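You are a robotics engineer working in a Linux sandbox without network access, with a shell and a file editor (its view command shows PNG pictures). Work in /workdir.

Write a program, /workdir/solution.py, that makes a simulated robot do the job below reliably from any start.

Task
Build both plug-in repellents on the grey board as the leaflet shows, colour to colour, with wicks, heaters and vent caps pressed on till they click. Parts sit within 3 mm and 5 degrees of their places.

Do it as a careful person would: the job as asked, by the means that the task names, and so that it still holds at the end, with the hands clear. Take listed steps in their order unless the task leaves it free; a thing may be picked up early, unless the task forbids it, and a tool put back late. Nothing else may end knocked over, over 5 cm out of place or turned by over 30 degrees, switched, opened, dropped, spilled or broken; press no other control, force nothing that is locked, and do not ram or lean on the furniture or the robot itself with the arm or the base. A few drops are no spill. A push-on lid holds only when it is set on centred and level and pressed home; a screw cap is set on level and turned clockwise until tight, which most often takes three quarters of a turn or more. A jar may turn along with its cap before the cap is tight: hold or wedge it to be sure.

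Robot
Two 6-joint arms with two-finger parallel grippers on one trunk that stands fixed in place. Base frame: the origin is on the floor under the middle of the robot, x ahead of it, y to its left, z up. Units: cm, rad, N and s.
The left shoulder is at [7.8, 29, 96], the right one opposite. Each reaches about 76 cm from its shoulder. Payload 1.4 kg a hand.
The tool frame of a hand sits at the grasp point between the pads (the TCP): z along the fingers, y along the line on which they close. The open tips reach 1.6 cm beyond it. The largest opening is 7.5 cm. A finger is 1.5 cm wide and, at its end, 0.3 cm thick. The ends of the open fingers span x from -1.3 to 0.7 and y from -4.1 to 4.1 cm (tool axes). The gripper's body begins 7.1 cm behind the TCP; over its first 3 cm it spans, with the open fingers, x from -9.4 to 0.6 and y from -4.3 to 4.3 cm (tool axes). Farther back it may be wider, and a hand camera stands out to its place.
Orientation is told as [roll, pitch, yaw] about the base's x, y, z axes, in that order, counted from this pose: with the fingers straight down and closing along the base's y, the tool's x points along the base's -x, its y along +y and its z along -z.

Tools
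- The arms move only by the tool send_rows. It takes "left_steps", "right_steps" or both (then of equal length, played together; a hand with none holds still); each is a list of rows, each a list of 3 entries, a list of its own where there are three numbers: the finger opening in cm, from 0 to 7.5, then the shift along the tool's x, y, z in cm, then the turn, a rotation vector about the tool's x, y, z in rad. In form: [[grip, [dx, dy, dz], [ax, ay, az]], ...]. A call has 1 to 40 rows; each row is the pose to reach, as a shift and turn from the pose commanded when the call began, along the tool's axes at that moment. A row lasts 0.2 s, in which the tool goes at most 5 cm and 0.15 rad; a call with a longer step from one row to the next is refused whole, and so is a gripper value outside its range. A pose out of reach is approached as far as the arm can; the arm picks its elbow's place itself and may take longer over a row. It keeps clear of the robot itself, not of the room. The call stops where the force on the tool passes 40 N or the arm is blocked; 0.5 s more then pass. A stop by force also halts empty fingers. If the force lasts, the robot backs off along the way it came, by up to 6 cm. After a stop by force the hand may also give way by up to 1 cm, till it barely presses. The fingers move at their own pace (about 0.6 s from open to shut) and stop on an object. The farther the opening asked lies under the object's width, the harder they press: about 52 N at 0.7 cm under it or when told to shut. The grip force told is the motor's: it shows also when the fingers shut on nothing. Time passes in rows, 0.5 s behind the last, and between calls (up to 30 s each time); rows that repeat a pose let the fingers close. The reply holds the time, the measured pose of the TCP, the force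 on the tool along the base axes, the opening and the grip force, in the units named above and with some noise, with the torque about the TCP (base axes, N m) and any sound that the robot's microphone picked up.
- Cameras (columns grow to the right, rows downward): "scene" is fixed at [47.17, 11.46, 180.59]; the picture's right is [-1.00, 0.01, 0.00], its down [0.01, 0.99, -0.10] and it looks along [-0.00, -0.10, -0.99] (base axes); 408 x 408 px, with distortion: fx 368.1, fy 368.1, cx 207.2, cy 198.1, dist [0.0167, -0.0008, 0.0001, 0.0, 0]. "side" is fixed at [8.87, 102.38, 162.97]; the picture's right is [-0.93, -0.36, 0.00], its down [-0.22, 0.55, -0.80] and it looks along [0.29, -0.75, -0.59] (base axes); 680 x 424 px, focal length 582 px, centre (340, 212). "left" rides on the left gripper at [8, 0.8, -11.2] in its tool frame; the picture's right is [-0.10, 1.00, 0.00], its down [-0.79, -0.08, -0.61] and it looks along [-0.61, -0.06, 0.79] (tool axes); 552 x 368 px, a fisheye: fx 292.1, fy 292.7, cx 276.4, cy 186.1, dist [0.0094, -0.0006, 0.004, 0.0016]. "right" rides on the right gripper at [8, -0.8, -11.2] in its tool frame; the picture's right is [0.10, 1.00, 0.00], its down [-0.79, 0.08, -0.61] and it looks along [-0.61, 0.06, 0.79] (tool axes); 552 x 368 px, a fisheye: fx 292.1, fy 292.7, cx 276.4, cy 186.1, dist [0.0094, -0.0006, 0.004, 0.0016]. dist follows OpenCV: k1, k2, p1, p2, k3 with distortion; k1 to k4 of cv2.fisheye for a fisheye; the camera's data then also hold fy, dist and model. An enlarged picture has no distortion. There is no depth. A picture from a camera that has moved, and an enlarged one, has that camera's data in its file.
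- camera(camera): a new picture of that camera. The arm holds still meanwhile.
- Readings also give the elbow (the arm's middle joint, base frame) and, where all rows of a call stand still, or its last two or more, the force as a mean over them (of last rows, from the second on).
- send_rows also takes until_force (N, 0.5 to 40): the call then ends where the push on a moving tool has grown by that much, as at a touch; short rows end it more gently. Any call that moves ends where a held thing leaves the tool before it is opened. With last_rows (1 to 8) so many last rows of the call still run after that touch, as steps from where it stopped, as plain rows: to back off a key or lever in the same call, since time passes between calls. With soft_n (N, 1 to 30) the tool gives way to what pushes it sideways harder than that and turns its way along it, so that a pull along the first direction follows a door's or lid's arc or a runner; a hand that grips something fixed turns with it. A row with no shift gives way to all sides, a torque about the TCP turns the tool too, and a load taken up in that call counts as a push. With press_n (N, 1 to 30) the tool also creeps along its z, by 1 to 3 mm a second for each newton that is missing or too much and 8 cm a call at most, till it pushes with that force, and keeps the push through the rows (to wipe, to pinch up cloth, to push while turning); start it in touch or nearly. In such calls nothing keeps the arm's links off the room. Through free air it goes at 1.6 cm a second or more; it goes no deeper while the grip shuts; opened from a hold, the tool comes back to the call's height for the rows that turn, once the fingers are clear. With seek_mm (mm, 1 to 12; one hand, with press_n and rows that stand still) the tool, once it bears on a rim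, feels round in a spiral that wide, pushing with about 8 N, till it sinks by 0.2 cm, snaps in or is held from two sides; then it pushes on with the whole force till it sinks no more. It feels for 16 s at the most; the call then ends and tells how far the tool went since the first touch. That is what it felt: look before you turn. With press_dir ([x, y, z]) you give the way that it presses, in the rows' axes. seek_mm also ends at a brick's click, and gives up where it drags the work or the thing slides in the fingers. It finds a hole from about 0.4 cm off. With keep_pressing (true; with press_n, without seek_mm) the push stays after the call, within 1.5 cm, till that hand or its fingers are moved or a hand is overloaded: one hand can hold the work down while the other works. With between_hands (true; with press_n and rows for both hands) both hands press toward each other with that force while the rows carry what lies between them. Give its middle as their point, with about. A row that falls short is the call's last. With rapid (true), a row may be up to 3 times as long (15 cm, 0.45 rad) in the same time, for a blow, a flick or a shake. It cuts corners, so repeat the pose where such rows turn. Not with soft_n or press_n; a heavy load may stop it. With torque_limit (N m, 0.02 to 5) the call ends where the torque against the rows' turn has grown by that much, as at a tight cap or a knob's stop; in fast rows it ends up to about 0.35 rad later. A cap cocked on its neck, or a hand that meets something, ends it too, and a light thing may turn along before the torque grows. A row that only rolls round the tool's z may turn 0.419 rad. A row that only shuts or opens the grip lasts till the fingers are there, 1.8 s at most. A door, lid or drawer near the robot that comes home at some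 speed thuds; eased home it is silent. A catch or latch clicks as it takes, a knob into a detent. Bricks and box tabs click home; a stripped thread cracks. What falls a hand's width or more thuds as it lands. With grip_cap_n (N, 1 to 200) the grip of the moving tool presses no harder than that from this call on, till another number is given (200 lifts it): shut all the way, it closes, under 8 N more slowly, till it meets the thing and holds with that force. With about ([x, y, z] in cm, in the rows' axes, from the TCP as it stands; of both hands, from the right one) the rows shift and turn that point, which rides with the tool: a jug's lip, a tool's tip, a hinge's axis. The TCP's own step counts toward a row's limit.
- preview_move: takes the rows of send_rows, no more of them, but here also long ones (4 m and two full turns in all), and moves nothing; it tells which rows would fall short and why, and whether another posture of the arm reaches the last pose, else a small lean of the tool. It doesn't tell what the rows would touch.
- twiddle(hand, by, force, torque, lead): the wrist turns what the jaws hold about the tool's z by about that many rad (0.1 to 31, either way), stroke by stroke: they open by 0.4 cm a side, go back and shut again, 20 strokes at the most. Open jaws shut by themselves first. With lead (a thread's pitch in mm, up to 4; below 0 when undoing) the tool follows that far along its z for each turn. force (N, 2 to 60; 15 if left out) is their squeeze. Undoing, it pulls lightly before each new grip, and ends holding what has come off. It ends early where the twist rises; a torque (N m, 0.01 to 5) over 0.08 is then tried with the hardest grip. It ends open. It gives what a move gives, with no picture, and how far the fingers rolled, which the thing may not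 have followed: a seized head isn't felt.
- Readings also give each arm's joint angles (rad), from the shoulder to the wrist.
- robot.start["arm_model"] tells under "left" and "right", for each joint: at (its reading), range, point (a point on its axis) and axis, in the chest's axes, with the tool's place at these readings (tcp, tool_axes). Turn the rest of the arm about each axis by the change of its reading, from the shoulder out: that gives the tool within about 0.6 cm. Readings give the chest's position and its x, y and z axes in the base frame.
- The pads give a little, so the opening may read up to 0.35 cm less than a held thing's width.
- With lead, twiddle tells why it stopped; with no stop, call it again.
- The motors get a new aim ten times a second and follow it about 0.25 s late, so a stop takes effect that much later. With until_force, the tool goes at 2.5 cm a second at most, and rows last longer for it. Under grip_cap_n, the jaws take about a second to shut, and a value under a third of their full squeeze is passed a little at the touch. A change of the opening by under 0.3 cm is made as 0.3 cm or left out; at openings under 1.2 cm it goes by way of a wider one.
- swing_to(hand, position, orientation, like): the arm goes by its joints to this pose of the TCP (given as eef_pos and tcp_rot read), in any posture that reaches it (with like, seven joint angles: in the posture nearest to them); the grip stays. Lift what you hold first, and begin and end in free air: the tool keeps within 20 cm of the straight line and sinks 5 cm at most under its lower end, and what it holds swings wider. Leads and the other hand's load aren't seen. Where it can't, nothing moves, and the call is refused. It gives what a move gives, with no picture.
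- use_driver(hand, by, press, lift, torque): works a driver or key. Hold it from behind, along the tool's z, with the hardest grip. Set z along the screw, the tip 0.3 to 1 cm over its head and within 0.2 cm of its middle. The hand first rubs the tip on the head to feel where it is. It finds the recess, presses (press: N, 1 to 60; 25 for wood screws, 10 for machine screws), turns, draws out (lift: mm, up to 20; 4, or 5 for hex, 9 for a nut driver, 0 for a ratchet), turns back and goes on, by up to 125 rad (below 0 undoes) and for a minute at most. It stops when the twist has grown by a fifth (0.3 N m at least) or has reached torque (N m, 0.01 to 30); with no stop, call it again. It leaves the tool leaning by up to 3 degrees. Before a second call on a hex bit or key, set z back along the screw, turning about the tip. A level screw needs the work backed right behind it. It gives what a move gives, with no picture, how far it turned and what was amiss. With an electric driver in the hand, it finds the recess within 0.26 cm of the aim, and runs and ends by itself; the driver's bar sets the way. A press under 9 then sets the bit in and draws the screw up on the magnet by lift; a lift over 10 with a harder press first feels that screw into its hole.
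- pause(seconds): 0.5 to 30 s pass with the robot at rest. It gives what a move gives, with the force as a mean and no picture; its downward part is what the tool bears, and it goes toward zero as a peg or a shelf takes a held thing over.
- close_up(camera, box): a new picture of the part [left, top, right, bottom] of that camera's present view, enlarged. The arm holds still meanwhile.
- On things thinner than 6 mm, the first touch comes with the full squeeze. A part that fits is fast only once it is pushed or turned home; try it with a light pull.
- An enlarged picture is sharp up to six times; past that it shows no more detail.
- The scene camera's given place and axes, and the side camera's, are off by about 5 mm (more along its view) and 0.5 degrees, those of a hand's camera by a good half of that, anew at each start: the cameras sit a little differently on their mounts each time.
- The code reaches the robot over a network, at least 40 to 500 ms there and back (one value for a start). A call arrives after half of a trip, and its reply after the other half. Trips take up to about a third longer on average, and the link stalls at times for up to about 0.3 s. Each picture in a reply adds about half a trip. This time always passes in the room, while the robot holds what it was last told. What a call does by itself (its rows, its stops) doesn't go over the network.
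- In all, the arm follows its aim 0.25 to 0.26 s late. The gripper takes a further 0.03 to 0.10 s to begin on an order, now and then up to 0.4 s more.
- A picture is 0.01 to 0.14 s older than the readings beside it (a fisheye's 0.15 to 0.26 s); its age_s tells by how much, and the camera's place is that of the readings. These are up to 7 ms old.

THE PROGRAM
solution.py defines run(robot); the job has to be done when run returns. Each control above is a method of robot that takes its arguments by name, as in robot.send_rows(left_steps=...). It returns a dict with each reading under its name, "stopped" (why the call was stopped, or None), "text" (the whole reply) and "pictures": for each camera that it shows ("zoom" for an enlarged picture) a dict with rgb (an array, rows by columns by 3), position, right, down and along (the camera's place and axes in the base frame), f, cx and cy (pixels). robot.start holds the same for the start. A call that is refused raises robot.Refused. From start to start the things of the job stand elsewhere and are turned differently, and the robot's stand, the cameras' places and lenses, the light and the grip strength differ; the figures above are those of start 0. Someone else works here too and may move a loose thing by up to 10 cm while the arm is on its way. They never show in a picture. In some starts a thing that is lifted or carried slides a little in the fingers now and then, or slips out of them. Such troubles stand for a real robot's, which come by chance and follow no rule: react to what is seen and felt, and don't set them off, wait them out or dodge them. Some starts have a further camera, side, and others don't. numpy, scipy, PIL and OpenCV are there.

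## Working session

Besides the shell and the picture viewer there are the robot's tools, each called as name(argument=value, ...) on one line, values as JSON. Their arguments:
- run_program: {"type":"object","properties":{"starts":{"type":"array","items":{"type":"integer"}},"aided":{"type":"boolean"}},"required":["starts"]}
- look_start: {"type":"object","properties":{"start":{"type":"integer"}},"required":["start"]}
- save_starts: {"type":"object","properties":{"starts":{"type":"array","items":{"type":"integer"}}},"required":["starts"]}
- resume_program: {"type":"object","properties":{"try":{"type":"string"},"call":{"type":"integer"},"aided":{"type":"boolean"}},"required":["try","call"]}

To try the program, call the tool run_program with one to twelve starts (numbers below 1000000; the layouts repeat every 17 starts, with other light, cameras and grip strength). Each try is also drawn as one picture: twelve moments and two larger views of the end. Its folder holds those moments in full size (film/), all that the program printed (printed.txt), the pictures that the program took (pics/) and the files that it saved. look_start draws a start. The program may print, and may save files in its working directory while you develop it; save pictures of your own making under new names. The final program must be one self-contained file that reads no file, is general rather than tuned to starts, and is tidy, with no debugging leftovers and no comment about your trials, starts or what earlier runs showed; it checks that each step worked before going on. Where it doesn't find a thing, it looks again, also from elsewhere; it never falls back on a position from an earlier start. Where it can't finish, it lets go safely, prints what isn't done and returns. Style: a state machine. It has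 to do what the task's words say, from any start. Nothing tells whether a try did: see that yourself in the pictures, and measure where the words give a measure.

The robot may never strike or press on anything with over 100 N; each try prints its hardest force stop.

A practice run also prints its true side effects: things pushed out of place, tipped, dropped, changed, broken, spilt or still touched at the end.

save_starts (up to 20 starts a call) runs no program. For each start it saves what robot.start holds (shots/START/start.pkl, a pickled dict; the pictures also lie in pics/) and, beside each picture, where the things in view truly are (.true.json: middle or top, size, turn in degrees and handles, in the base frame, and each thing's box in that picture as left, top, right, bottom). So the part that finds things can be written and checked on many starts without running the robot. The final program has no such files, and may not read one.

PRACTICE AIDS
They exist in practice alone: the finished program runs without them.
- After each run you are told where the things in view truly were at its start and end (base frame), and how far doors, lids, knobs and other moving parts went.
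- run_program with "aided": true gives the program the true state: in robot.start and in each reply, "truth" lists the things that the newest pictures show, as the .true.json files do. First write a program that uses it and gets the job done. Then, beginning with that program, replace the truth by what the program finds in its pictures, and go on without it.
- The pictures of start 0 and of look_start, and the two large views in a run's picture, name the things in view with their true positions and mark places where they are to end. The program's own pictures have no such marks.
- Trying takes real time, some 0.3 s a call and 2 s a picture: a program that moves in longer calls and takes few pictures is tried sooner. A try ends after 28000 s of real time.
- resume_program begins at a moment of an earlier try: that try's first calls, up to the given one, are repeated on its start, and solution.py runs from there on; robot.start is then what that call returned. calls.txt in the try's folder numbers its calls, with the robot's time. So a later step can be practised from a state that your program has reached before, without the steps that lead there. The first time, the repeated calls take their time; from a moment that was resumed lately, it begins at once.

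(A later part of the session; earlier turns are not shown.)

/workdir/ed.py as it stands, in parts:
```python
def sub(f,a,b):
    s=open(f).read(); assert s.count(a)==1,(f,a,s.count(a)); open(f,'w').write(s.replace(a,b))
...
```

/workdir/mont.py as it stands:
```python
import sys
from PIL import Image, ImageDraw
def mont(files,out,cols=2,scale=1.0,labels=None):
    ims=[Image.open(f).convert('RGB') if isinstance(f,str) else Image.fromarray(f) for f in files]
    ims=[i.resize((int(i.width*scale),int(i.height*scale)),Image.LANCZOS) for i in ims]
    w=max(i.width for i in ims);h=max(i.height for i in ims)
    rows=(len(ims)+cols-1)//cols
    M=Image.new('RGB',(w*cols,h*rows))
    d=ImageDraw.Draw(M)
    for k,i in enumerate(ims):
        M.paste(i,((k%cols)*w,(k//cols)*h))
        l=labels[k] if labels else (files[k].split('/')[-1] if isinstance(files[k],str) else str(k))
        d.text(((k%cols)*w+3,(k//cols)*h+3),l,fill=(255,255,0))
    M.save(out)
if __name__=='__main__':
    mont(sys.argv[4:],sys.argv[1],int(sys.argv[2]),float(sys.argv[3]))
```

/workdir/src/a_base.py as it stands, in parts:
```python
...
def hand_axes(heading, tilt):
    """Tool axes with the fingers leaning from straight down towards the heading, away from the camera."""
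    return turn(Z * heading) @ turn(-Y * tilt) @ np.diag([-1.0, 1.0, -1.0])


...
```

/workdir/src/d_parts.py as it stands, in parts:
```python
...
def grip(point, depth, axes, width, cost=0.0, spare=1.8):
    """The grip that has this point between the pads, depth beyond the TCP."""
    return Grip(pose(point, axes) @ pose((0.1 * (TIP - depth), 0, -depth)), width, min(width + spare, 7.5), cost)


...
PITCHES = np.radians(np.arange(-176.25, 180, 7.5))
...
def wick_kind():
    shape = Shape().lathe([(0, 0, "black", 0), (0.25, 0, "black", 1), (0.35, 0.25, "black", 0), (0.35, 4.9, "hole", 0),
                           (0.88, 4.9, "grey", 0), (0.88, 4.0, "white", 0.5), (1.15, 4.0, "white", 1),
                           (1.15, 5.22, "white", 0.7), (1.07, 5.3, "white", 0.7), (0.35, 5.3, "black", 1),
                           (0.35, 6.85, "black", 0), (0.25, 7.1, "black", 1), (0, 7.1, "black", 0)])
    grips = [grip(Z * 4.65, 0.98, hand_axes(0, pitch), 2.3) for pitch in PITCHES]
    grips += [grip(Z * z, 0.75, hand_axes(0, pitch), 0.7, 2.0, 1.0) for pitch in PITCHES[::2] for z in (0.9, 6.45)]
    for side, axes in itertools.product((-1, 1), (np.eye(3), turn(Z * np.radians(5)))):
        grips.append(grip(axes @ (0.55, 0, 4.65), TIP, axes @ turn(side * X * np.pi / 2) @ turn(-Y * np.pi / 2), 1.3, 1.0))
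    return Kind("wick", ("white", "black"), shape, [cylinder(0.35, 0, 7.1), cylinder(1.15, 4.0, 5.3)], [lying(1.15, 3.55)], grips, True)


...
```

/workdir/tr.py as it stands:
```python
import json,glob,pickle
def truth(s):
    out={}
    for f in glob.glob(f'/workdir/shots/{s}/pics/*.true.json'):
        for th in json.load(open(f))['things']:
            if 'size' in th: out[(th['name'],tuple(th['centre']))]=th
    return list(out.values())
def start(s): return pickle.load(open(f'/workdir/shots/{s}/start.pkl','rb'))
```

```bash
cd /workdir && cat build.sh h_dev.py ed.py lay.py p1.py p3.py nt.sh
```

```text
#!/bin/sh
# ./build.sh | ./build.sh final | ./build.sh FOLDER CALL [experiment.py]
cd /workdir
if [ "$1" = final ]; then cat src/*.py | grep -v '# DEV$' > solution.py
elif [ -n "$1" ]; then (cat src/*.py h_dev.py; echo "RESUME = ('$1', $2)"; [ -n "$3" ] && cat $3) > solution.py
else (cat src/*.py h_dev.py; echo "RESUME = None") > solution.py; fi
python3 -m py_compile solution.py


import pickle, time, os, io
np.set_printoptions(precision=2, suppress=True, linewidth=200)
T0 = time.time()
DEV = dict(n=0, calls=0, clock=0.0, fits=[], job=None, snaps={}, rec=None)
KINDS = [BOARD, BLOCK, LEAFLET, BOTTLE, WICK, ROBOT, *HEATER.values(), *CAP.values(), WALL]
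class Pk(pickle.Pickler):
    def persistent_id(s, o):
        if isinstance(o, Rec): return 'robot'
        if DEV['rec'] and o is DEV['rec'].Refused: return 'refused'
        if isinstance(o, type) and globals().get(o.__name__) is o and o.__module__.startswith(('<', '__main')): return ('cls', o.__name__)
        if isinstance(o, Kind) and any(o is k for k in KINDS): return KINDS.index(o)
        if isinstance(o, dict) and 'rgb' in o and DEV['rec']:
            for k, v in DEV['rec'].start['pictures'].items():
                if v is o: return ('pic', k)
class Upk(pickle.Unpickler):
    def persistent_load(s, i): return DEV['rec'] if i == 'robot' else DEV['rec'].Refused if i == 'refused' else (globals()[i[1]] if i[0] == 'cls' else dict(DEV['lens'][i[1]])) if isinstance(i, tuple) else KINDS[i]
    def find_class(s, m, n): return globals()[n] if n in globals() and m not in ('numpy', 'builtins', 'collections') and not m.startswith('numpy') else super().find_class(m, n)
def note(*a):
    line = f"[{DEV['calls']} {DEV['clock']:.0f}s {time.time() - T0:.0f}] " + " ".join(str(x) for x in a)
    open('notes.txt', 'a').write(line + "\n")
    if a[0] == 'state' and DEV['job'] is not None:
        b = io.BytesIO()
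        try: Pk(b).dump(DEV['job']); DEV['snaps'][DEV['calls']] = (a[1], b.getvalue())
        except Exception as e: print('snap failed', e)
def keep(view, bodies, others, tag):
    im = np.ascontiguousarray(view.rgb.clip(0, 255).astype(np.uint8))
    DEV['n'] += 1; job = DEV['job']
    DEV['fits'].append(dict(n=DEV['n'], tag=tag, jpg=cv2.imencode('.png', im)[1], camera=view.camera.copy(), f=view.f, centre=view.centre, frame=bodies[0][1],
        things=[(t.kind.name, t.kind.paints, t.pose.copy()) for t in job.room.things[1:]], tool=job.arm.tool, gap=job.arm.opening, part=job.room.things.index(job.part)-1 if job.part in job.room.things else None))
    for s, T in bodies:
        e = Edges(view, s, T, others)
        if not len(e): continue
        o, f = find_edges(view, e, 3)
        for p, oo, ff in zip(e.pixels, o, f):
            cv2.circle(im, tuple((p * 16).astype(int)), 16, (0, 255, 0) if (abs(oo) < 1.5 and ff > 0.3) else (255, 0, 0), -1, cv2.LINE_AA, 4)
    cv2.imwrite(f"fit{DEV['calls']:03d}_{DEV['n']:03d}_{tag}.jpg", im[..., ::-1])
class Rec:
    def __init__(s, r): s.r = r; s.start = r.start; s.Refused = r.Refused
    def __getattr__(s, n):
        def f(**k):
            o = getattr(s.r, n)(**k)
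            DEV['calls'] += 1
            DEV['clock'] = o.get('clock', DEV['clock'])
            if n not in ('camera', 'close_up', 'preview_move'):
                for h in HANDS:
                    if h + '_steps' in k or n == 'pause':
                        rows = k.get(h + '_steps', [[0, [0] * 3, [0] * 3]])
                        extra = {a: b for a, b in o.items() if not a.startswith(('left_', 'right_', 'chest', 'left joints', 'right joints')) and a not in ('text', 'clock', 'pictures') and b is not None}
                        open('log.txt', 'a').write(f"[{DEV['calls']} {DEV['clock']:.1f}] {h[0]} n{len(rows)} g{rows[-1][0]:.1f} {np.array(rows[-1][1])} {np.array(rows[-1][2])} { {a: np.round(b, 2).tolist() for a, b in k.items() if 'steps' not in a} } -> "
                            f"{np.array(o[h + '_eef_pos'])} q{np.array(o[h + '_joint angles'])} F{np.array(o.get(h + '_mean force', o[h + '_wrist_force']))} gap {o[h + '_finger_gap']} {o[h + '_grip_force']} {extra}\n")
            if o.get('heard'): note('  HEARD', o['heard'])
            return o
        return f
def restore(robot, folder, call):
    rec = DEV['rec'] = Rec(robot)
    data = pickle.load(open(f'/workdir/runs/{folder}/snaps.pkl', 'rb')); DEV['lens'] = data['lens']
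    state, blob = data['snaps'][call]; DEV['calls'] = call
    DEV['job'] = Upk(io.BytesIO(blob)).load()
    return DEV['job'], state
def run(robot):
    try:
        if RESUME:
            job, state = restore(robot, *RESUME)
            if 'experiment' in globals(): experiment(job, state)
            else: job.run(getattr(job, state))
        else:
            DEV['rec'] = Rec(robot); DEV['lens'] = robot.start['pictures']
            job = DEV['job'] = Job(DEV['rec'])
            job.run(job.survey)
    finally:
        pickle.dump(DEV['fits'], open('fits.pkl', 'wb')); pickle.dump(dict(snaps=DEV['snaps'], lens=DEV.get('lens')), open('snaps.pkl', 'wb'))
def sub(f,a,b):
    s=open(f).read(); assert s.count(a)==1,(f,a,s.count(a)); open(f,'w').write(s.replace(a,b))
def cut(f,a,b,new):
    s=open(f).read(); i=s.index(a); j=s.index(b,i) if b else len(s); open(f,'w').write(s[:i]+new+s[j:])
J='src/i_job.py'; A='src/g_arm.py'; P='src/f_plan.py'; R='src/h_room.py'; D='src/d_parts.py'; E='src/e_find.py'; C='src/c_view.py'; B='src/a_base.py'
from dv import *
def make():
    out={}
    for s in range(17):
        k=[0,1,36,3,4,5,6,7,8,9,10,45,12,13,14,15,16][s]
        T=from_truth(tr.truth(k)); T=[t for t in T if t.kind is not BLOCK]
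        T+=[Thing(BLOCK,t.pose@inv(HEATER_ON_BLOCK)) for t in T if t.kind.name=='heater']
        if not any(t.kind is LEAFLET for t in T):
            P=Paints(View(tr.start(k)['pictures']['scene'])); T.append(Thing(LEAFLET,P.search(LEAFLET,LEAFLET.rests,[t for t in T if t.kind is BOARD])[0][1]))
        for t in T:
            if t.kind is WICK:
                sc=np.zeros(4)
                for j in range(s,1100,17):
                    if os.path.exists(f'shots/{j}'):
                        for c in ('scene','side'):
                            if c in tr.start(j)['pictures']:
                                P=Paints(View(tr.start(j)['pictures'][c])); sc+=[max(P.match(WICK,[turned_about(t.pose,WICK.middle,a*np.pi/2)],2.0,[o for o in T if o is not t])[0]-0.4,0) for a in range(4)]
                print('   wick',t.middle,sc)
                if sc.argmax()%2 and sc.max()>0.2: t.pose=turned_about(t.pose,WICK.middle,sc.argmax()*np.pi/2); print('   TURNED')
        spots=grid(*[np.arange(low, high, 2.5) for low, high in WORK_AREA.T]).reshape(-1,2); ok=np.zeros(len(spots),bool)
        for j in range(s,1100,17):
            if os.path.exists(f'shots/{j}'):
                for c in ('scene','side'):
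                    if c in tr.start(j)['pictures']: ok|=Paints(View(tr.start(j)['pictures'][c])).bare(spots,5.5)
        out[s]=([(t.kind.name,t.kind.paints,t.pose) for t in T],spots[ok]); print(s,len(T),ok.sum())
    pickle.dump(out,open('v/layouts.pkl','wb'))
def kind_of(n,p): return dict(board=BOARD,block=BLOCK,leaflet=LEAFLET,bottle=BOTTLE,wick=WICK).get(n) or (HEATER if n=='heater' else CAP)[p[0]]
def layout(s):
    T,spots=pickle.load(open('v/layouts.pkl','rb'))[s]
    class R: start=tr.start(s)
    room=Room(R); room.things+=[Thing(kind_of(n,p),P) for n,p,P in T]; room.spots=spots
    L=room.all(LEAFLET)[0].pose; a=-np.pi/4*(s in (8,10,11,13)); room.things.append(Thing(WALL,pose(L[:3,3]*[1,1,0])@spin(Z*a)@pose(X*WALL_BEHIND_LEAFLET)))
    return room
if __name__=='__main__': make()
from lay import *
ARMS=[Limb(h) for h in HANDS]
def polar(hand, tool):
    x, y, _ = tool[:3, 3] - BASE[hand]
    bank, pitch, heading = Rotation.from_matrix(tool[:3, :3] @ np.diag([-1.0, 1.0, -1.0])).as_euler("xyz")
    bearing = math.atan2(y, x)
    return np.array([bearing, math.hypot(x, y), tool[2, 3], math.remainder(heading - bearing, 2 * np.pi), -pitch, bank])
def desc(arm,T):
    p=polar(arm.hand,T); q,m=arm.joints(T); return f"r{p[1]:.0f} h{np.degrees(p[3]):.0f} t{np.degrees(p[4]):.0f} b{np.degrees(p[5]):.0f} m{m:.2f}"
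if __name__=='__main__':
  only=os.environ.get('ONLY')
  for s in [int(a) for a in sys.argv[1:]]:
    room=layout(s); board=room.all(BOARD)[0]; print('layout',s)
    for name,kinds in STEPS.items():
        done=[]
        for n in range(2):
            seats={c:board.pose@pose((SIDES[c],RING_Y,SEATS[name].height)) for c in SIDES if c not in done}
            opts=[(plan_move(room.things,ARMS,p,seats[c],room.rests(p)),p,c) for c in seats for p in room.all(kinds[c]) if p not in done]
            opts=[(m.cost if m else 1e3,m,p,c) for m,p,c in opts]
            _,m,part,colour=min(opts,key=lambda o:1.01*o[0]+min([k for k,_,p,c in opts if p is not o[2] and c!=o[3]],default=0))
            done+=[part,colour]; seat=seats[colour]
            line=f'  {name} {colour[0]}:'; cost=m.cost if m else 99
            for k in range(4):
                t0=time.time(); m=plan_move(room.things,ARMS,part,seat,room.rests(part))
                if m is None:
                    line+=f' NONE r{min(np.linalg.norm((part.middle-b)[:2]) for b in BASE.values()):.0f}'; cost=99
                    d=plan_drag(room.things,ARMS,part,room.is_on_table)
                    if d is None: break
                    line+=f' drag c{d.cost:.1f} {desc(d.arm,d.tool)} q{d.arm.joints(d.tool)[0].round(2)} {d.shift.round(1)} {time.time()-t0:.0f}s'; part.pose=shifted(part.pose,d.shift); continue
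                a,b=m.start@m.grip.tool,m.goal@m.grip.tool
                w=plan_way([t for t in room.things if t is not part],m.arm,m.arm.joints(shifted(a,Z*HOVER))[0],m.arm.joints(shifted(b,Z*(SEATS[name].clear if m.seated else HOVER)))[0],m.grip.width,apply(inv(m.grip.tool),part.kind.cloud))
                line+=f' [{m.arm.hand[0]} c{m.cost:.1f} w{m.grip.width} {desc(m.arm,a)} > {desc(m.arm,b)} way {"NONE" if w is None else len(way_through(m.arm.hand,w))}]'
                if w is None: cost=99
                part.pose=m.goal
                if m.seated: break
            part.pose=seat
            if name!='bottle':
                h,T=plan_press(room.things,ARMS,part,m and m.arm); line+=' press '+(f'{h.hand[0]} {desc(h,T)}' if h else 'NONE')
                if not h: cost=99
            if not only or cost>float(only): print(line,flush=True)
from p1 import *
def diag(room,part,top=6):
    kind=part.kind; frame=part.pose; grips=kind.grips
    level = -math.atan2(frame[2, 0], frame[2, 1]) + np.pi / 2 if abs(frame[2, 2]) < 0.7 else 0.0
    frames = np.array([frame @ spin(Z * (level + angle)) for angle in (np.radians(np.arange(0, 360, 10)) if kind.turned else [0.0])])
    tools = frames[:, None] @ np.array([row.tool for row in grips]); rows=[]
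    for arm in ARMS:
        c=np.where(is_steep(tools),posture_costs(arm,tools,HOVER),np.inf)
        for i,j in np.argwhere(np.isfinite(c)):
            T=tools[i,j]; way=np.stack([backed(T,p*HOVER) for p in (0,0.25,0.6,1)]); cloud=hand_cloud(round(grips[j].gap,1)); size=np.linalg.norm(cloud*[1,0,1],axis=1)
            r=clearances(room.things,placed(way,cloud),0.06+0.07*size); l=clearances(room.things,arm_points(arm.hand,arm.joints(way)[0]),5.0)
            e,h=r[:,size<3.5].min(),r[:,size>=3.5].min(); k=np.unravel_index(r.argmin(),r.shape); p=placed(way,cloud)[k]
            who=min([(t.distance(p[None])[0],t.kind.name) for t in room.things]+[(p[2]-74,'table')])[1]
            rows.append((min(e,h,l.min()**3),f'{arm.hand[0]} w{grips[j].width} c{c[i,j]:.1f} {desc(arm,T)} ends {e:.2f} hand {h:.2f} ({who} {cloud[k[1]].round(1)}) link {5*l.min():.1f}'))
    print(kind.name,part.middle.round(1),'axis',part.pose[:3,2].round(2),len(rows))
    for w in sorted({g.width for g in grips}):
        for r in [r for r in sorted(rows,key=lambda r:-r[0]) if f'w{w} ' in r[1]][:top]: print('   ',r[1])
if __name__=='__main__':
  for s in (5,8,11):
    room=layout(s); print('layout',s)
    for t in room.things[1:]: 
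        if s==11: print('  ',t.kind.name,t.middle.round(1))
    B=room.board
    for b,c in zip(room.all(BOTTLE),SIDES): b.pose=B.pose@pose((SIDES[c],RING_Y,PLATE_TOP))
    for w in room.all(WICK):
        if s==11 or np.linalg.norm(w.middle[:2]-[6,30])>57 and w.middle[1]>0: diag(room,w,3)
#!/bin/sh
# condensed notes of a run
grep -v -E "  arm |confirm|check |measure False 0\.[789]|state (carry|fetch|choose|glance|insert|verify|press)|mount 0\.[6-9]" runs/$1/notes.txt | sed -E 's/ +/ /g; s/\[ /[/g; s/ \]/]/g' | cut -c1-${2:-130}
```

```bash
cd /workdir && ls runs && grep -n -E "choose \(|TROUBLE|down|gripped|sight wick|mount" runs/021_start42/notes.txt | sed -E 's/ +/ /g' | cut -c1-170 | head -90
```

```text
002_start0
003_start10
004_start0
006_start1
006_start18
006_start35
007_start1
008_start1
008_start18
009_start102
009_start103
009_start104
009_start109
009_start110
009_start112
010_start1
010_start2
011_start2
012_start1
013_start1
013_start18
013_start35
013_start52
014_start2
015_start2
016_start4
016_start6
017_start4
017_start6
018_start4
018_start6
019_start17
019_start25
020_start20
020_start22
021_start26
021_start27
021_start30
021_start42
022_start30
15:[14 9s 127] choose ('bottle', 'blue') [ 47.89 -25.96 76.7 ] [2.9, 2.3, 1.0, 0.8] ('right', 3.5, True)
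17:[16 30s 165] mount 0.22 [0. 0. 0.]
19:[17 30s 170] TROUBLE the bottle is not where it was
35:[21 38s 214] choose ('bottle', 'blue') [ 41.24 -31.92 76.7 ] [2.3, 3.0, 0.8, 1.0] ('right', 3.5, True)
37:[23 46s 248] mount 0.48 [-0.16 0.17 0.06]
40:[26 48s 261] mount 0.55 [-0.16 0.18 0.07]
43:[30 52s 282] down None [ 0. 0.04 -0. ] [ 1.5 -0.6 -0.5]
44:[31 54s 293] gripped 3.39 26.0 [-0.01 0.07 -0.02]
64:[42 70s 437] mount 0.68 [-0.18 0.17 0.11]
71:[44 70s 448] choose ('bottle', 'orange') [62.21 21.51 76.7 ] [2.3] ('left', 3.5, True)
73:[47 85s 520] mount 0.22 [0. 0. 0.]
76:[50 87s 533] mount 0.23 [0. 0. 0.]
79:[53 90s 552] down None [-0.04 -0.05 -0.02] [-0.1 -1.2 -0.2]
80:[54 92s 563] gripped 3.39 26.7 [ 0.1 -0.11 0.16]
96:[64 118s 803] mount 0.39 [-0.06 0.13 0.05]
103:[66 118s 815] choose ('wick', 'orange') [59.16 31.78 75.15] [1.6, 11.3, 1.4, 10.0] ('left', 2.3, True)
105:[68 126s 848] mount 0.35 [-0.06 0.13 0.05]
106:[69 126s 852] sight wick [0.93, 0.51] [ 0.15 0.19 -0.75] [ 0.02 -0.11 -0.57]
108:[71 130s 870] down None [-0.01 -0.02 -0.08] [-1.2 -0.4 -0.5]
109:[72 132s 881] gripped 2.19 26.4 [ 0.05 -0.04 0.1 ]
132:[86 150s 1042] mount 0.29 [-0.06 0.13 0.05]
138:[89 155s 1066] mount 0.35 [-0.06 0.13 0.05]
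143:[92 157s 1081] mount 0.33 [-0.06 0.13 0.05]
154:[102 173s 1176] mount 0.34 [-0.06 0.13 0.05]
161:[104 173s 1187] choose ('wick', 'blue') [65.18 13.35 75.15] [10.0] ('left', 0.7, False)
163:[106 178s 1206] sight wick [0.83, 0.62] [ 0.14 -0.22 -0.06] [ 0.08 -0.25 -0.36]
165:[108 182s 1221] down None [0.03 0.06 0.16] [ 0.7 -1.2 0. ]
166:[109 184s 1228] gripped 0.03 0.0 [0.16 0.17 0.19]
167:[110 185s 1234] TROUBLE the fingers missed the wick
180:[114 192s 1273] choose ('wick', 'blue') [65.23 13.07 75.15] [9.9] ('left', 0.7, False)
182:[116 202s 1313] sight wick [0.83, 0.61] [ 0.11 0.22 -0.07] [ 0.75 -2.09 1.01]
184:[118 206s 1331] down None [-0.01 0.01 -0.09] [-2.6 1.1 -0.9]
185:[119 207s 1338] gripped 0.0 0.0 [-0.05 0.02 0.17]
186:[120 208s 1343] TROUBLE the fingers missed the wick
199:[124 216s 1382] choose ('wick', 'blue') [65.2 13.04 75.15] [9.6] ('left', 0.7, False)
201:[126 226s 1420] sight wick [0.83, 0.6] [ 0.03 -0.04 -0.08] [-0.01 0.02 0.91]
203:[128 230s 1434] down None [ 0.09 -0.06 0.15] [-0.3 0.6 1. ]
204:[129 231s 1439] gripped 0.03 0.1 [-0.03 -0.04 0.14]
205:[130 232s 1443] TROUBLE the fingers missed the wick
218:[134 240s 1478] choose ('wick', 'blue') [65.71 6.1 75.15] [None] None
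220:[134 240s 1478] TROUBLE the wick is out of reach
232:[135 240s 1482] choose ('wick', 'blue') [65.71 6.1 75.15] [None] None
234:[135 240s 1482] TROUBLE the wick is out of reach
246:[136 240s 1486] choose ('wick', 'blue') [65.71 6.1 75.15] [None] None
248:[136 240s 1487] TROUBLE the wick is out of reach
260:[137 240s 1491] choose ('wick', 'blue') [65.71 6.1 75.15] [None] None
262:[137 240s 1491] TROUBLE the wick is out of reach
274:[138 240s 1495] choose ('wick', 'blue') [65.71 6.1 75.15] [None] None
276:[138 240s 1495] TROUBLE the wick is out of reach
```

```bash
cd /workdir && ls shots | tr '\n' ' '; ls shots/11 shots/11/pics; cat dv.py | head -60
```

```text
0 1 10 1000 1001 1002 1003 11 12 13 14 15 16 17 18 19 2 20 25 27 28 3 30 34 35 36 37 4 42 44 45 47 5 6 7 8 9 shots/11:
pics
start.pkl

shots/11/pics:
000_left.json
000_left.png
000_left.true.json
000_right.json
000_right.png
000_right.true.json
000_scene.json
000_scene.png
000_scene.true.json
000_side.json
000_side.png
000_side.true.json
import sys,pickle,time,glob,os
for f in sorted(glob.glob('/workdir/src/*.py')): exec(compile(open(f).read(),f,'exec'))
from mont import mont
def note(*a): pass
def keep(*a): pass
import tr
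np.set_printoptions(precision=3,suppress=True,linewidth=170)
def draw(view,bodies,others=(),k=1,img=None,col=(0,255,0)):
    im=np.ascontiguousarray(view.rgb.clip(0,255).astype(np.uint8)) if img is None else img
    if img is None and k!=1: im=cv2.resize(im,None,fx=k,fy=k,interpolation=cv2.INTER_CUBIC)
    for s,T in bodies:
        e=Edges(view,s,T,others)
        if not len(e): continue
        o,f=find_edges(view,e,3)
        for p,oo,ff in zip(e.pixels,o,f):
            c=col if (abs(oo)<1.5 and ff>0.3) else (255,0,0)
            cv2.circle(im,tuple((((p+0.5)*k-0.5)*16).astype(int)),14,c,-1,cv2.LINE_AA,4)
    return im
def yawp(x,y,z,deg): return pose((x,y,z),turn(Z*np.radians(deg)))
def from_truth(ths):
    out=[]
    for t in ths:
        n=t['name']; x,y,z=t['centre']; P=yawp(x,y,74,t.get('yaw',0)); c='orange' if 'orange' in n else 'blue'
        if n=='repellent board': out.append(Thing(BOARD,P))
        elif n=='parts block': out.append(Thing(BLOCK,P))
        elif n=='refill bottle': out.append(Thing(BOTTLE,P))
        elif n=='wick plug': out.append(Thing(WICK,P@spin(Z*np.pi)@WICK.rests[0]))
        elif 'heater' in n: out.append(Thing(HEATER[c],P@pose((0,-2.2,4.7))))
        elif 'vent cap' in n: out.append(Thing(CAP[c],P))
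        elif n=='leaflet' and y>-40: out.append(Thing(LEAFLET,P@pose((0,-9.65,0))@LEAFLET.rests[0]))
    return out
```

View /workdir/shots/11/pics/000_side.png

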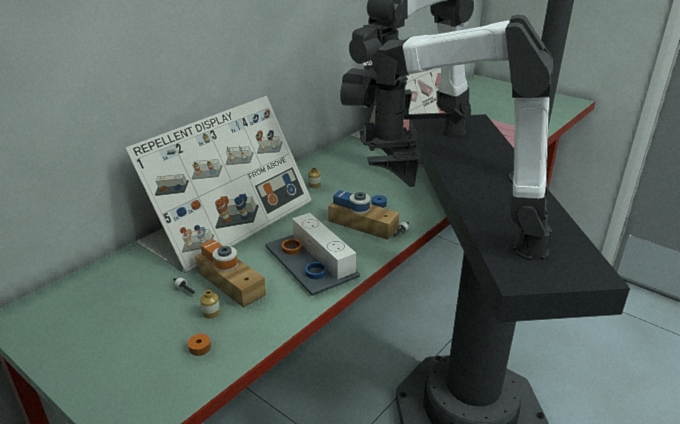

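```bash
cd /workdir && python3 mont.py v/m.png 2 1.8 shots/8/pics/000_scene.png shots/10/pics/000_scene.png shots/45/pics/000_scene.png shots/13/pics/000_scene.png; cat shots/11/pics/000_scene.true.json | head -c 1800
```

```text
{"time_s": 0.0, "things": [{"name": "repellent board", "centre": [49.8, 13.5, 77.2], "size": [22.0, 12.5, 6.4], "yaw": 117.0, "tilt": 0, "foot_top_z": [74.0, 80.4], "box": [144, 165, 205, 266]}, {"name": "refill bottle", "centre": [71.1, 29.4, 76.7], "size": [3.6, 3.6, 5.4], "yaw": -127.0, "tilt": 0, "foot_top_z": [74.0, 79.4], "box": [75, 170, 94, 189]}, {"name": "refill bottle", "centre": [47.0, -23.2, 76.7], "size": [3.6, 3.6, 5.4], "yaw": -6.0, "tilt": 0, "foot_top_z": [74.0, 79.4], "box": [308, 131, 326, 150]}, {"name": "wick plug", "centre": [77.5, 21.2, 75.1], "size": [2.3, 2.3, 7.1], "yaw": 134.0, "tilt": 90, "foot_top_z": [74.0, 76.3], "box": [97, 131, 108, 157]}, {"name": "orange heater", "centre": [69.7, 17.4, 79.7], "size": [5.0, 9.4, 5.6], "yaw": -140.0, "tilt": 0, "foot_top_z": [76.9, 82.5], "box": [113, 130, 141, 171]}, {"name": "orange vent cap", "centre": [72.3, 39.2, 74.8], "size": [4.2, 4.2, 1.7], "yaw": -130.0, "tilt": 0, "foot_top_z": [74.0, 75.7], "box": [38, 190, 58, 209]}, {"name": "wick plug", "centre": [26.9, 3.3, 75.1], "size": [2.3, 2.3, 7.1], "yaw": 131.0, "tilt": 88, "foot_top_z": [73.5, 76.6], "box": [267, 263, 299, 274]}, {"name": "blue heater", "centre": [38.5, -3.1, 79.7], "size": [5.0, 9.4, 5.6], "yaw": -126.0, "tilt": 0, "foot_top_z": [76.9, 82.5], "box": [266, 186, 290, 229]}, {"name": "blue vent cap", "centre": [30.2, -11.2, 74.8], "size": [4.2, 4.2, 1.7], "yaw": 94.0, "tilt": 0, "foot_top_z": [74.0, 75.7], "box": [313, 212, 332, 231]}, {"name": "parts block", "centre": [35.9, -1.3, 76.3], "size": [6.0, 17.0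, 4.7], "yaw": -126.0, "tilt": 0, "foot_top_z": [74.0, 78.7], "box": [261, 187, 292, 262]}, {"name": "pink gift box lid flap", "centre": [10.0, -31.5, 74.1], "handles": [[10.7, -30.8, 74.1]], "moves": "turns", "axis": [0.71, -0.7
```

View /workdir/v/m.png

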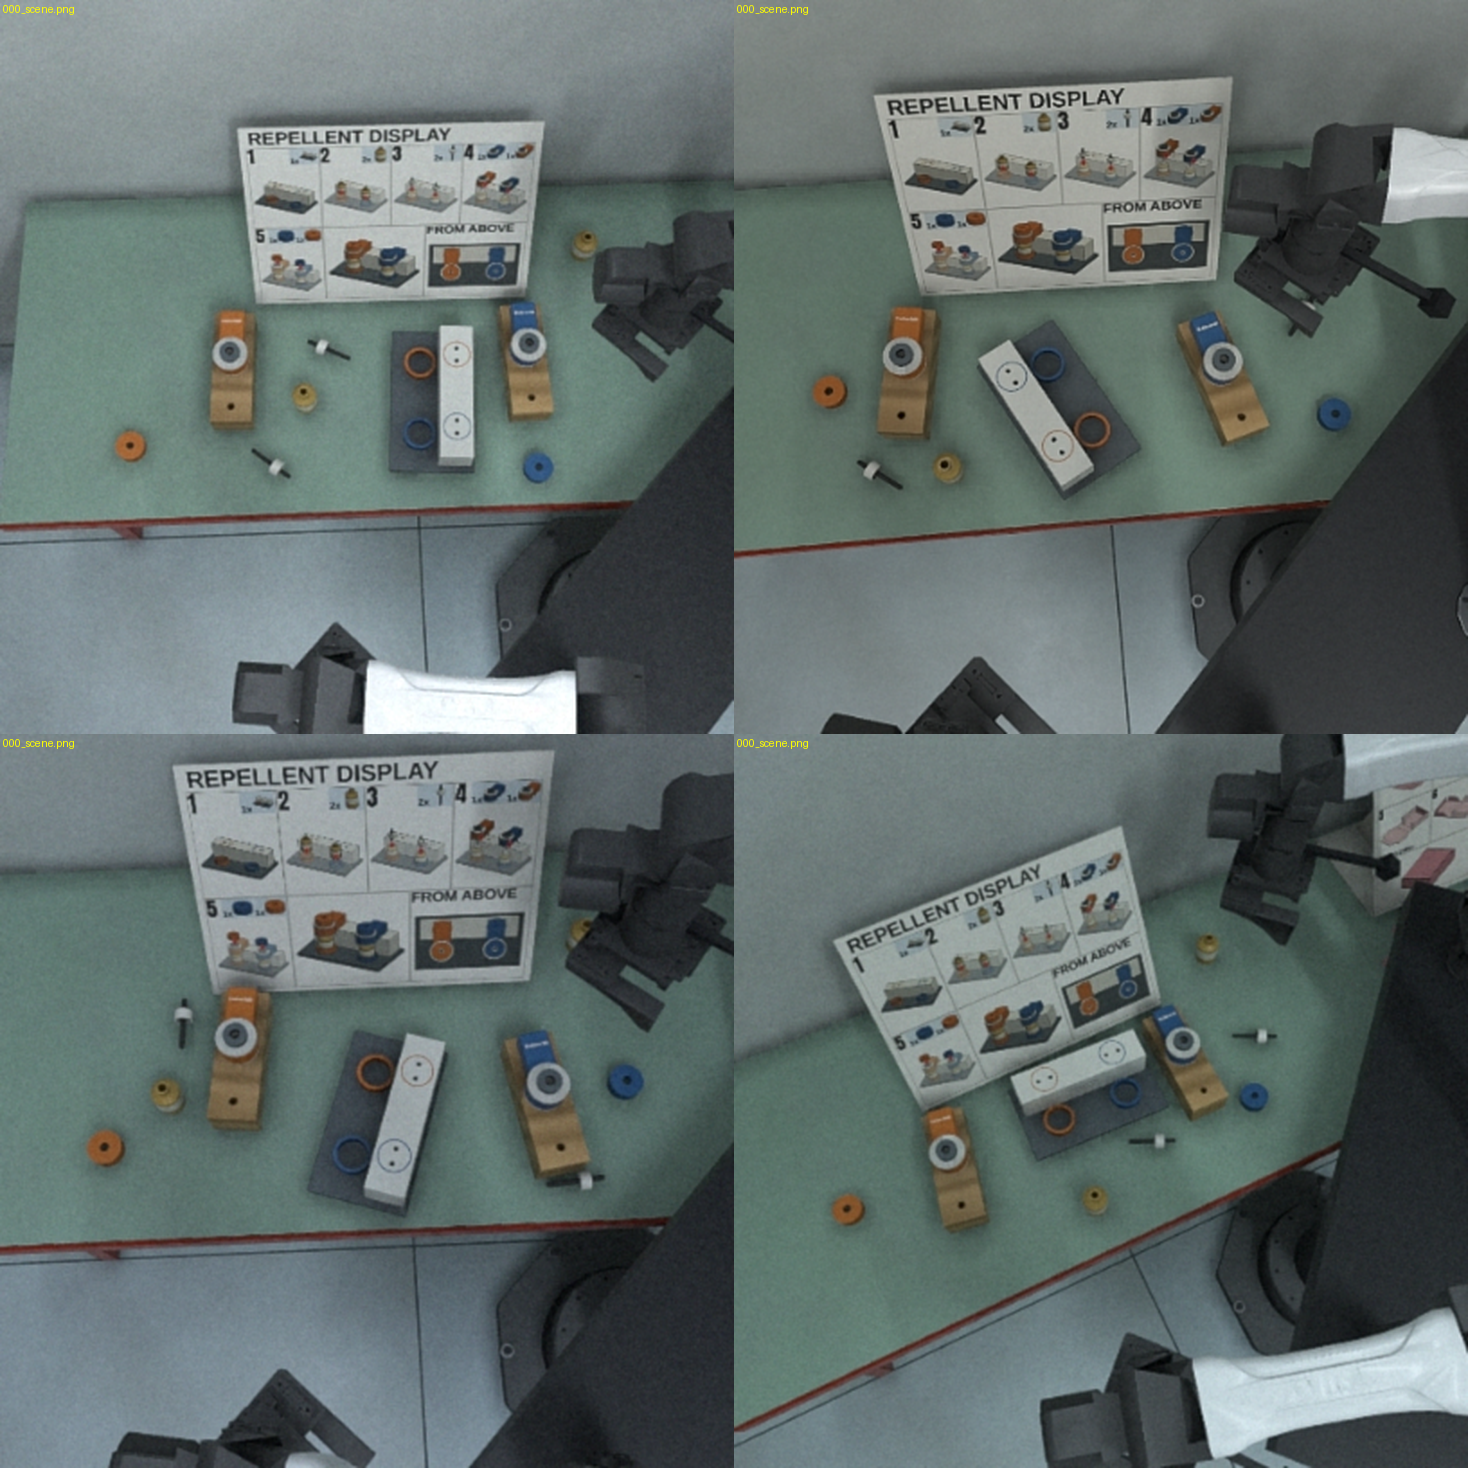

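```bash
cd /workdir && python3 - <<'E'
from ed import *
sub(D,"grip(Z * z, 0.75, hand_axes(0, pitch), 0.7, 2.0, 1.0) for pitch in PITCHES[::2] for z in (0.9, 6.45)]","grip(Z * z, 1.2, hand_axes(0, pitch), 0.7, 2.0, 1.0) for pitch in PITCHES[::2] for z in (0.6, 6.45)]")
E
python3 p3.py
```

```text
layout 5
wick [65.4 31.8 75.2] axis [-0.39  0.92  0.  ] 104
    l w0.7 c2.1 r58 h107 t-11 b-10 m0.15 ends 2.50 hand 6.54 (table [-0.6  1.1  1.6]) link 17.6
    l w0.7 c1.4 r58 h110 t4 b-20 m0.20 ends 1.97 hand 5.28 (table [0.6 1.1 1.6]) link 15.1
    l w0.7 c1.0 r58 h103 t-26 b-11 m0.20 ends 1.88 hand 3.12 (table [-0.6  1.1  1.6]) link 15.0
    l w1.3 c0.3 r58 h21 t30 b0 m0.31 ends 1.17 hand 0.29 (heater [ 10.2  -2.  -11.1]) link 15.2
    l w1.3 c0.2 r58 h21 t35 b0 m0.52 ends 1.17 hand -0.61 (heater [ 10.2  -2.  -11.1]) link 14.2
    l w1.3 c0.2 r58 h21 t40 b0 m0.71 ends 1.17 hand -0.93 (heater [ 10.2  -2.  -11.1]) link 12.8
    l w2.3 c5.1 r59 h108 t-11 b-10 m0.11 ends 0.20 hand 6.21 (table [-0.6  2.3  1.6]) link 17.3
    l w2.3 c1.6 r59 h107 t-18 b-11 m0.15 ends -0.09 hand 4.55 (table [-0.6  2.3  1.6]) link 16.2
    l w2.3 c1.2 r59 h105 t-26 b-11 m0.18 ends -0.30 hand 2.81 (table [-0.6  2.3  1.6]) link 14.8
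layout 8
wick [64.6 12.7 75.2] axis [0.95 0.33 0.  ] 40
    l w0.7 c1.0 r58 h44 t18 b-21 m0.30 ends 1.29 hand 2.12 (table [0.6 1.1 1.6]) link 16.9
    l w0.7 c1.7 r58 h47 t16 b-31 m0.52 ends 0.52 hand 0.98 (table [0.6 1.1 1.6]) link 15.7
    l w0.7 c4.2 r58 h39 t3 b-40 m0.12 ends 0.50 hand 1.91 (table [0.6 1.1 1.6]) link 10.3
    l w2.3 c0.6 r61 h35 t41 b-0 m0.24 ends 1.57 hand -0.12 (bottle [  7.6  -2.  -11.1]) link 12.4
    l w2.3 c0.5 r61 h35 t49 b-0 m0.46 ends 1.58 hand -0.53 (board [ 10.2  -2.  -11.1]) link 10.5
    l w2.3 c0.7 r61 h42 t33 b-12 m0.24 ends -0.54 hand 0.50 (table [0.6 2.3 1.6]) link 15.0
layout 11
   board [49.8 13.5 77.2]
   bottle [71.1 29.4 76.7]
   bottle [ 47.  -23.2  76.7]
   wick [77.5 21.2 75.2]
   heater [69.7 17.4 79.7]
   cap [72.3 39.2 74.8]
   wick [26.9  3.3 75.2]
   heater [38.5 -3.1 79.7]
   cap [ 30.2 -11.2  74.8]
   leaflet [68.5 -4.8 87.3]
   block [67.6 19.9 76.4]
   block [35.9 -1.2 76.4]
   wall [ 83.9 -20.2 100. ]
wick [77.5 21.2 75.2] axis [ 0.69 -0.72  0.  ] 5
    l w0.7 c5.2 r69 h-62 t45 b29 m0.06 ends 0.55 hand -1.53 (block [ 0.6 -4.3 -6.4]) link 10.1
    l w0.7 c2.2 r69 h-70 t41 b41 m0.26 ends -1.21 hand -2.30 (block [ 0.6 -4.3 -6.4]) link 8.9
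    l w0.7 c3.6 r69 h-64 t25 b45 m0.13 ends -5.54 hand -3.46 (heater [-0.9 -2.  -2. ]) link 7.0
    l w2.3 c4.8 r72 h-75 t35 b52 m0.08 ends -5.68 hand -4.41 (table [ 0.6 -2.3  1.6]) link 5.1
wick [26.9  3.3 75.2] axis [-0.75 -0.66  0.  ] 477
    l w0.7 c4.7 r35 h-73 t16 b-31 m0.21 ends 0.52 hand 0.45 (block [ 0.6  3.4 -5.4]) link 7.9
    l w0.7 c1.1 r35 h-76 t18 b-21 m0.48 ends 0.40 hand 0.67 (block [ 0.6  1.  -3. ]) link 9.1
    l w0.7 c0.5 r34 h-80 t18 b-11 m0.57 ends 0.23 hand 0.96 (block [ 0.6  1.  -3. ]) link 10.8
    r w1.3 c0.2 r38 h73 t10 b0 m0.82 ends 0.76 hand 0.38 (robot [-10.    4.3  -6.4]) link 11.9
    r w1.3 c0.2 r38 h73 t5 b0 m0.86 ends 1.17 hand -0.25 (robot [-10.    4.3  -6.4]) link 11.0
    r w1.3 c0.2 r38 h73 t-0 b0 m0.82 ends 1.17 hand -0.83 (robot [-10.    4.3  -6.4]) link 10.1
    l w2.3 c1.0 r34 h-89 t-11 b-20 m0.43 ends -2.74 hand -0.94 (block [0.6 2.  1.6]) link 8.3
    l w2.3 c0.4 r34 h-83 t-11 b10 m0.82 ends -2.90 hand -2.20 (block [0.6 2.  1.6]) link 5.5
    l w2.3 c0.2 r34 h-85 t-19 b-0 m0.86 ends -2.93 hand -2.28 (block [0.6 2.3 1.6]) link 4.8
```

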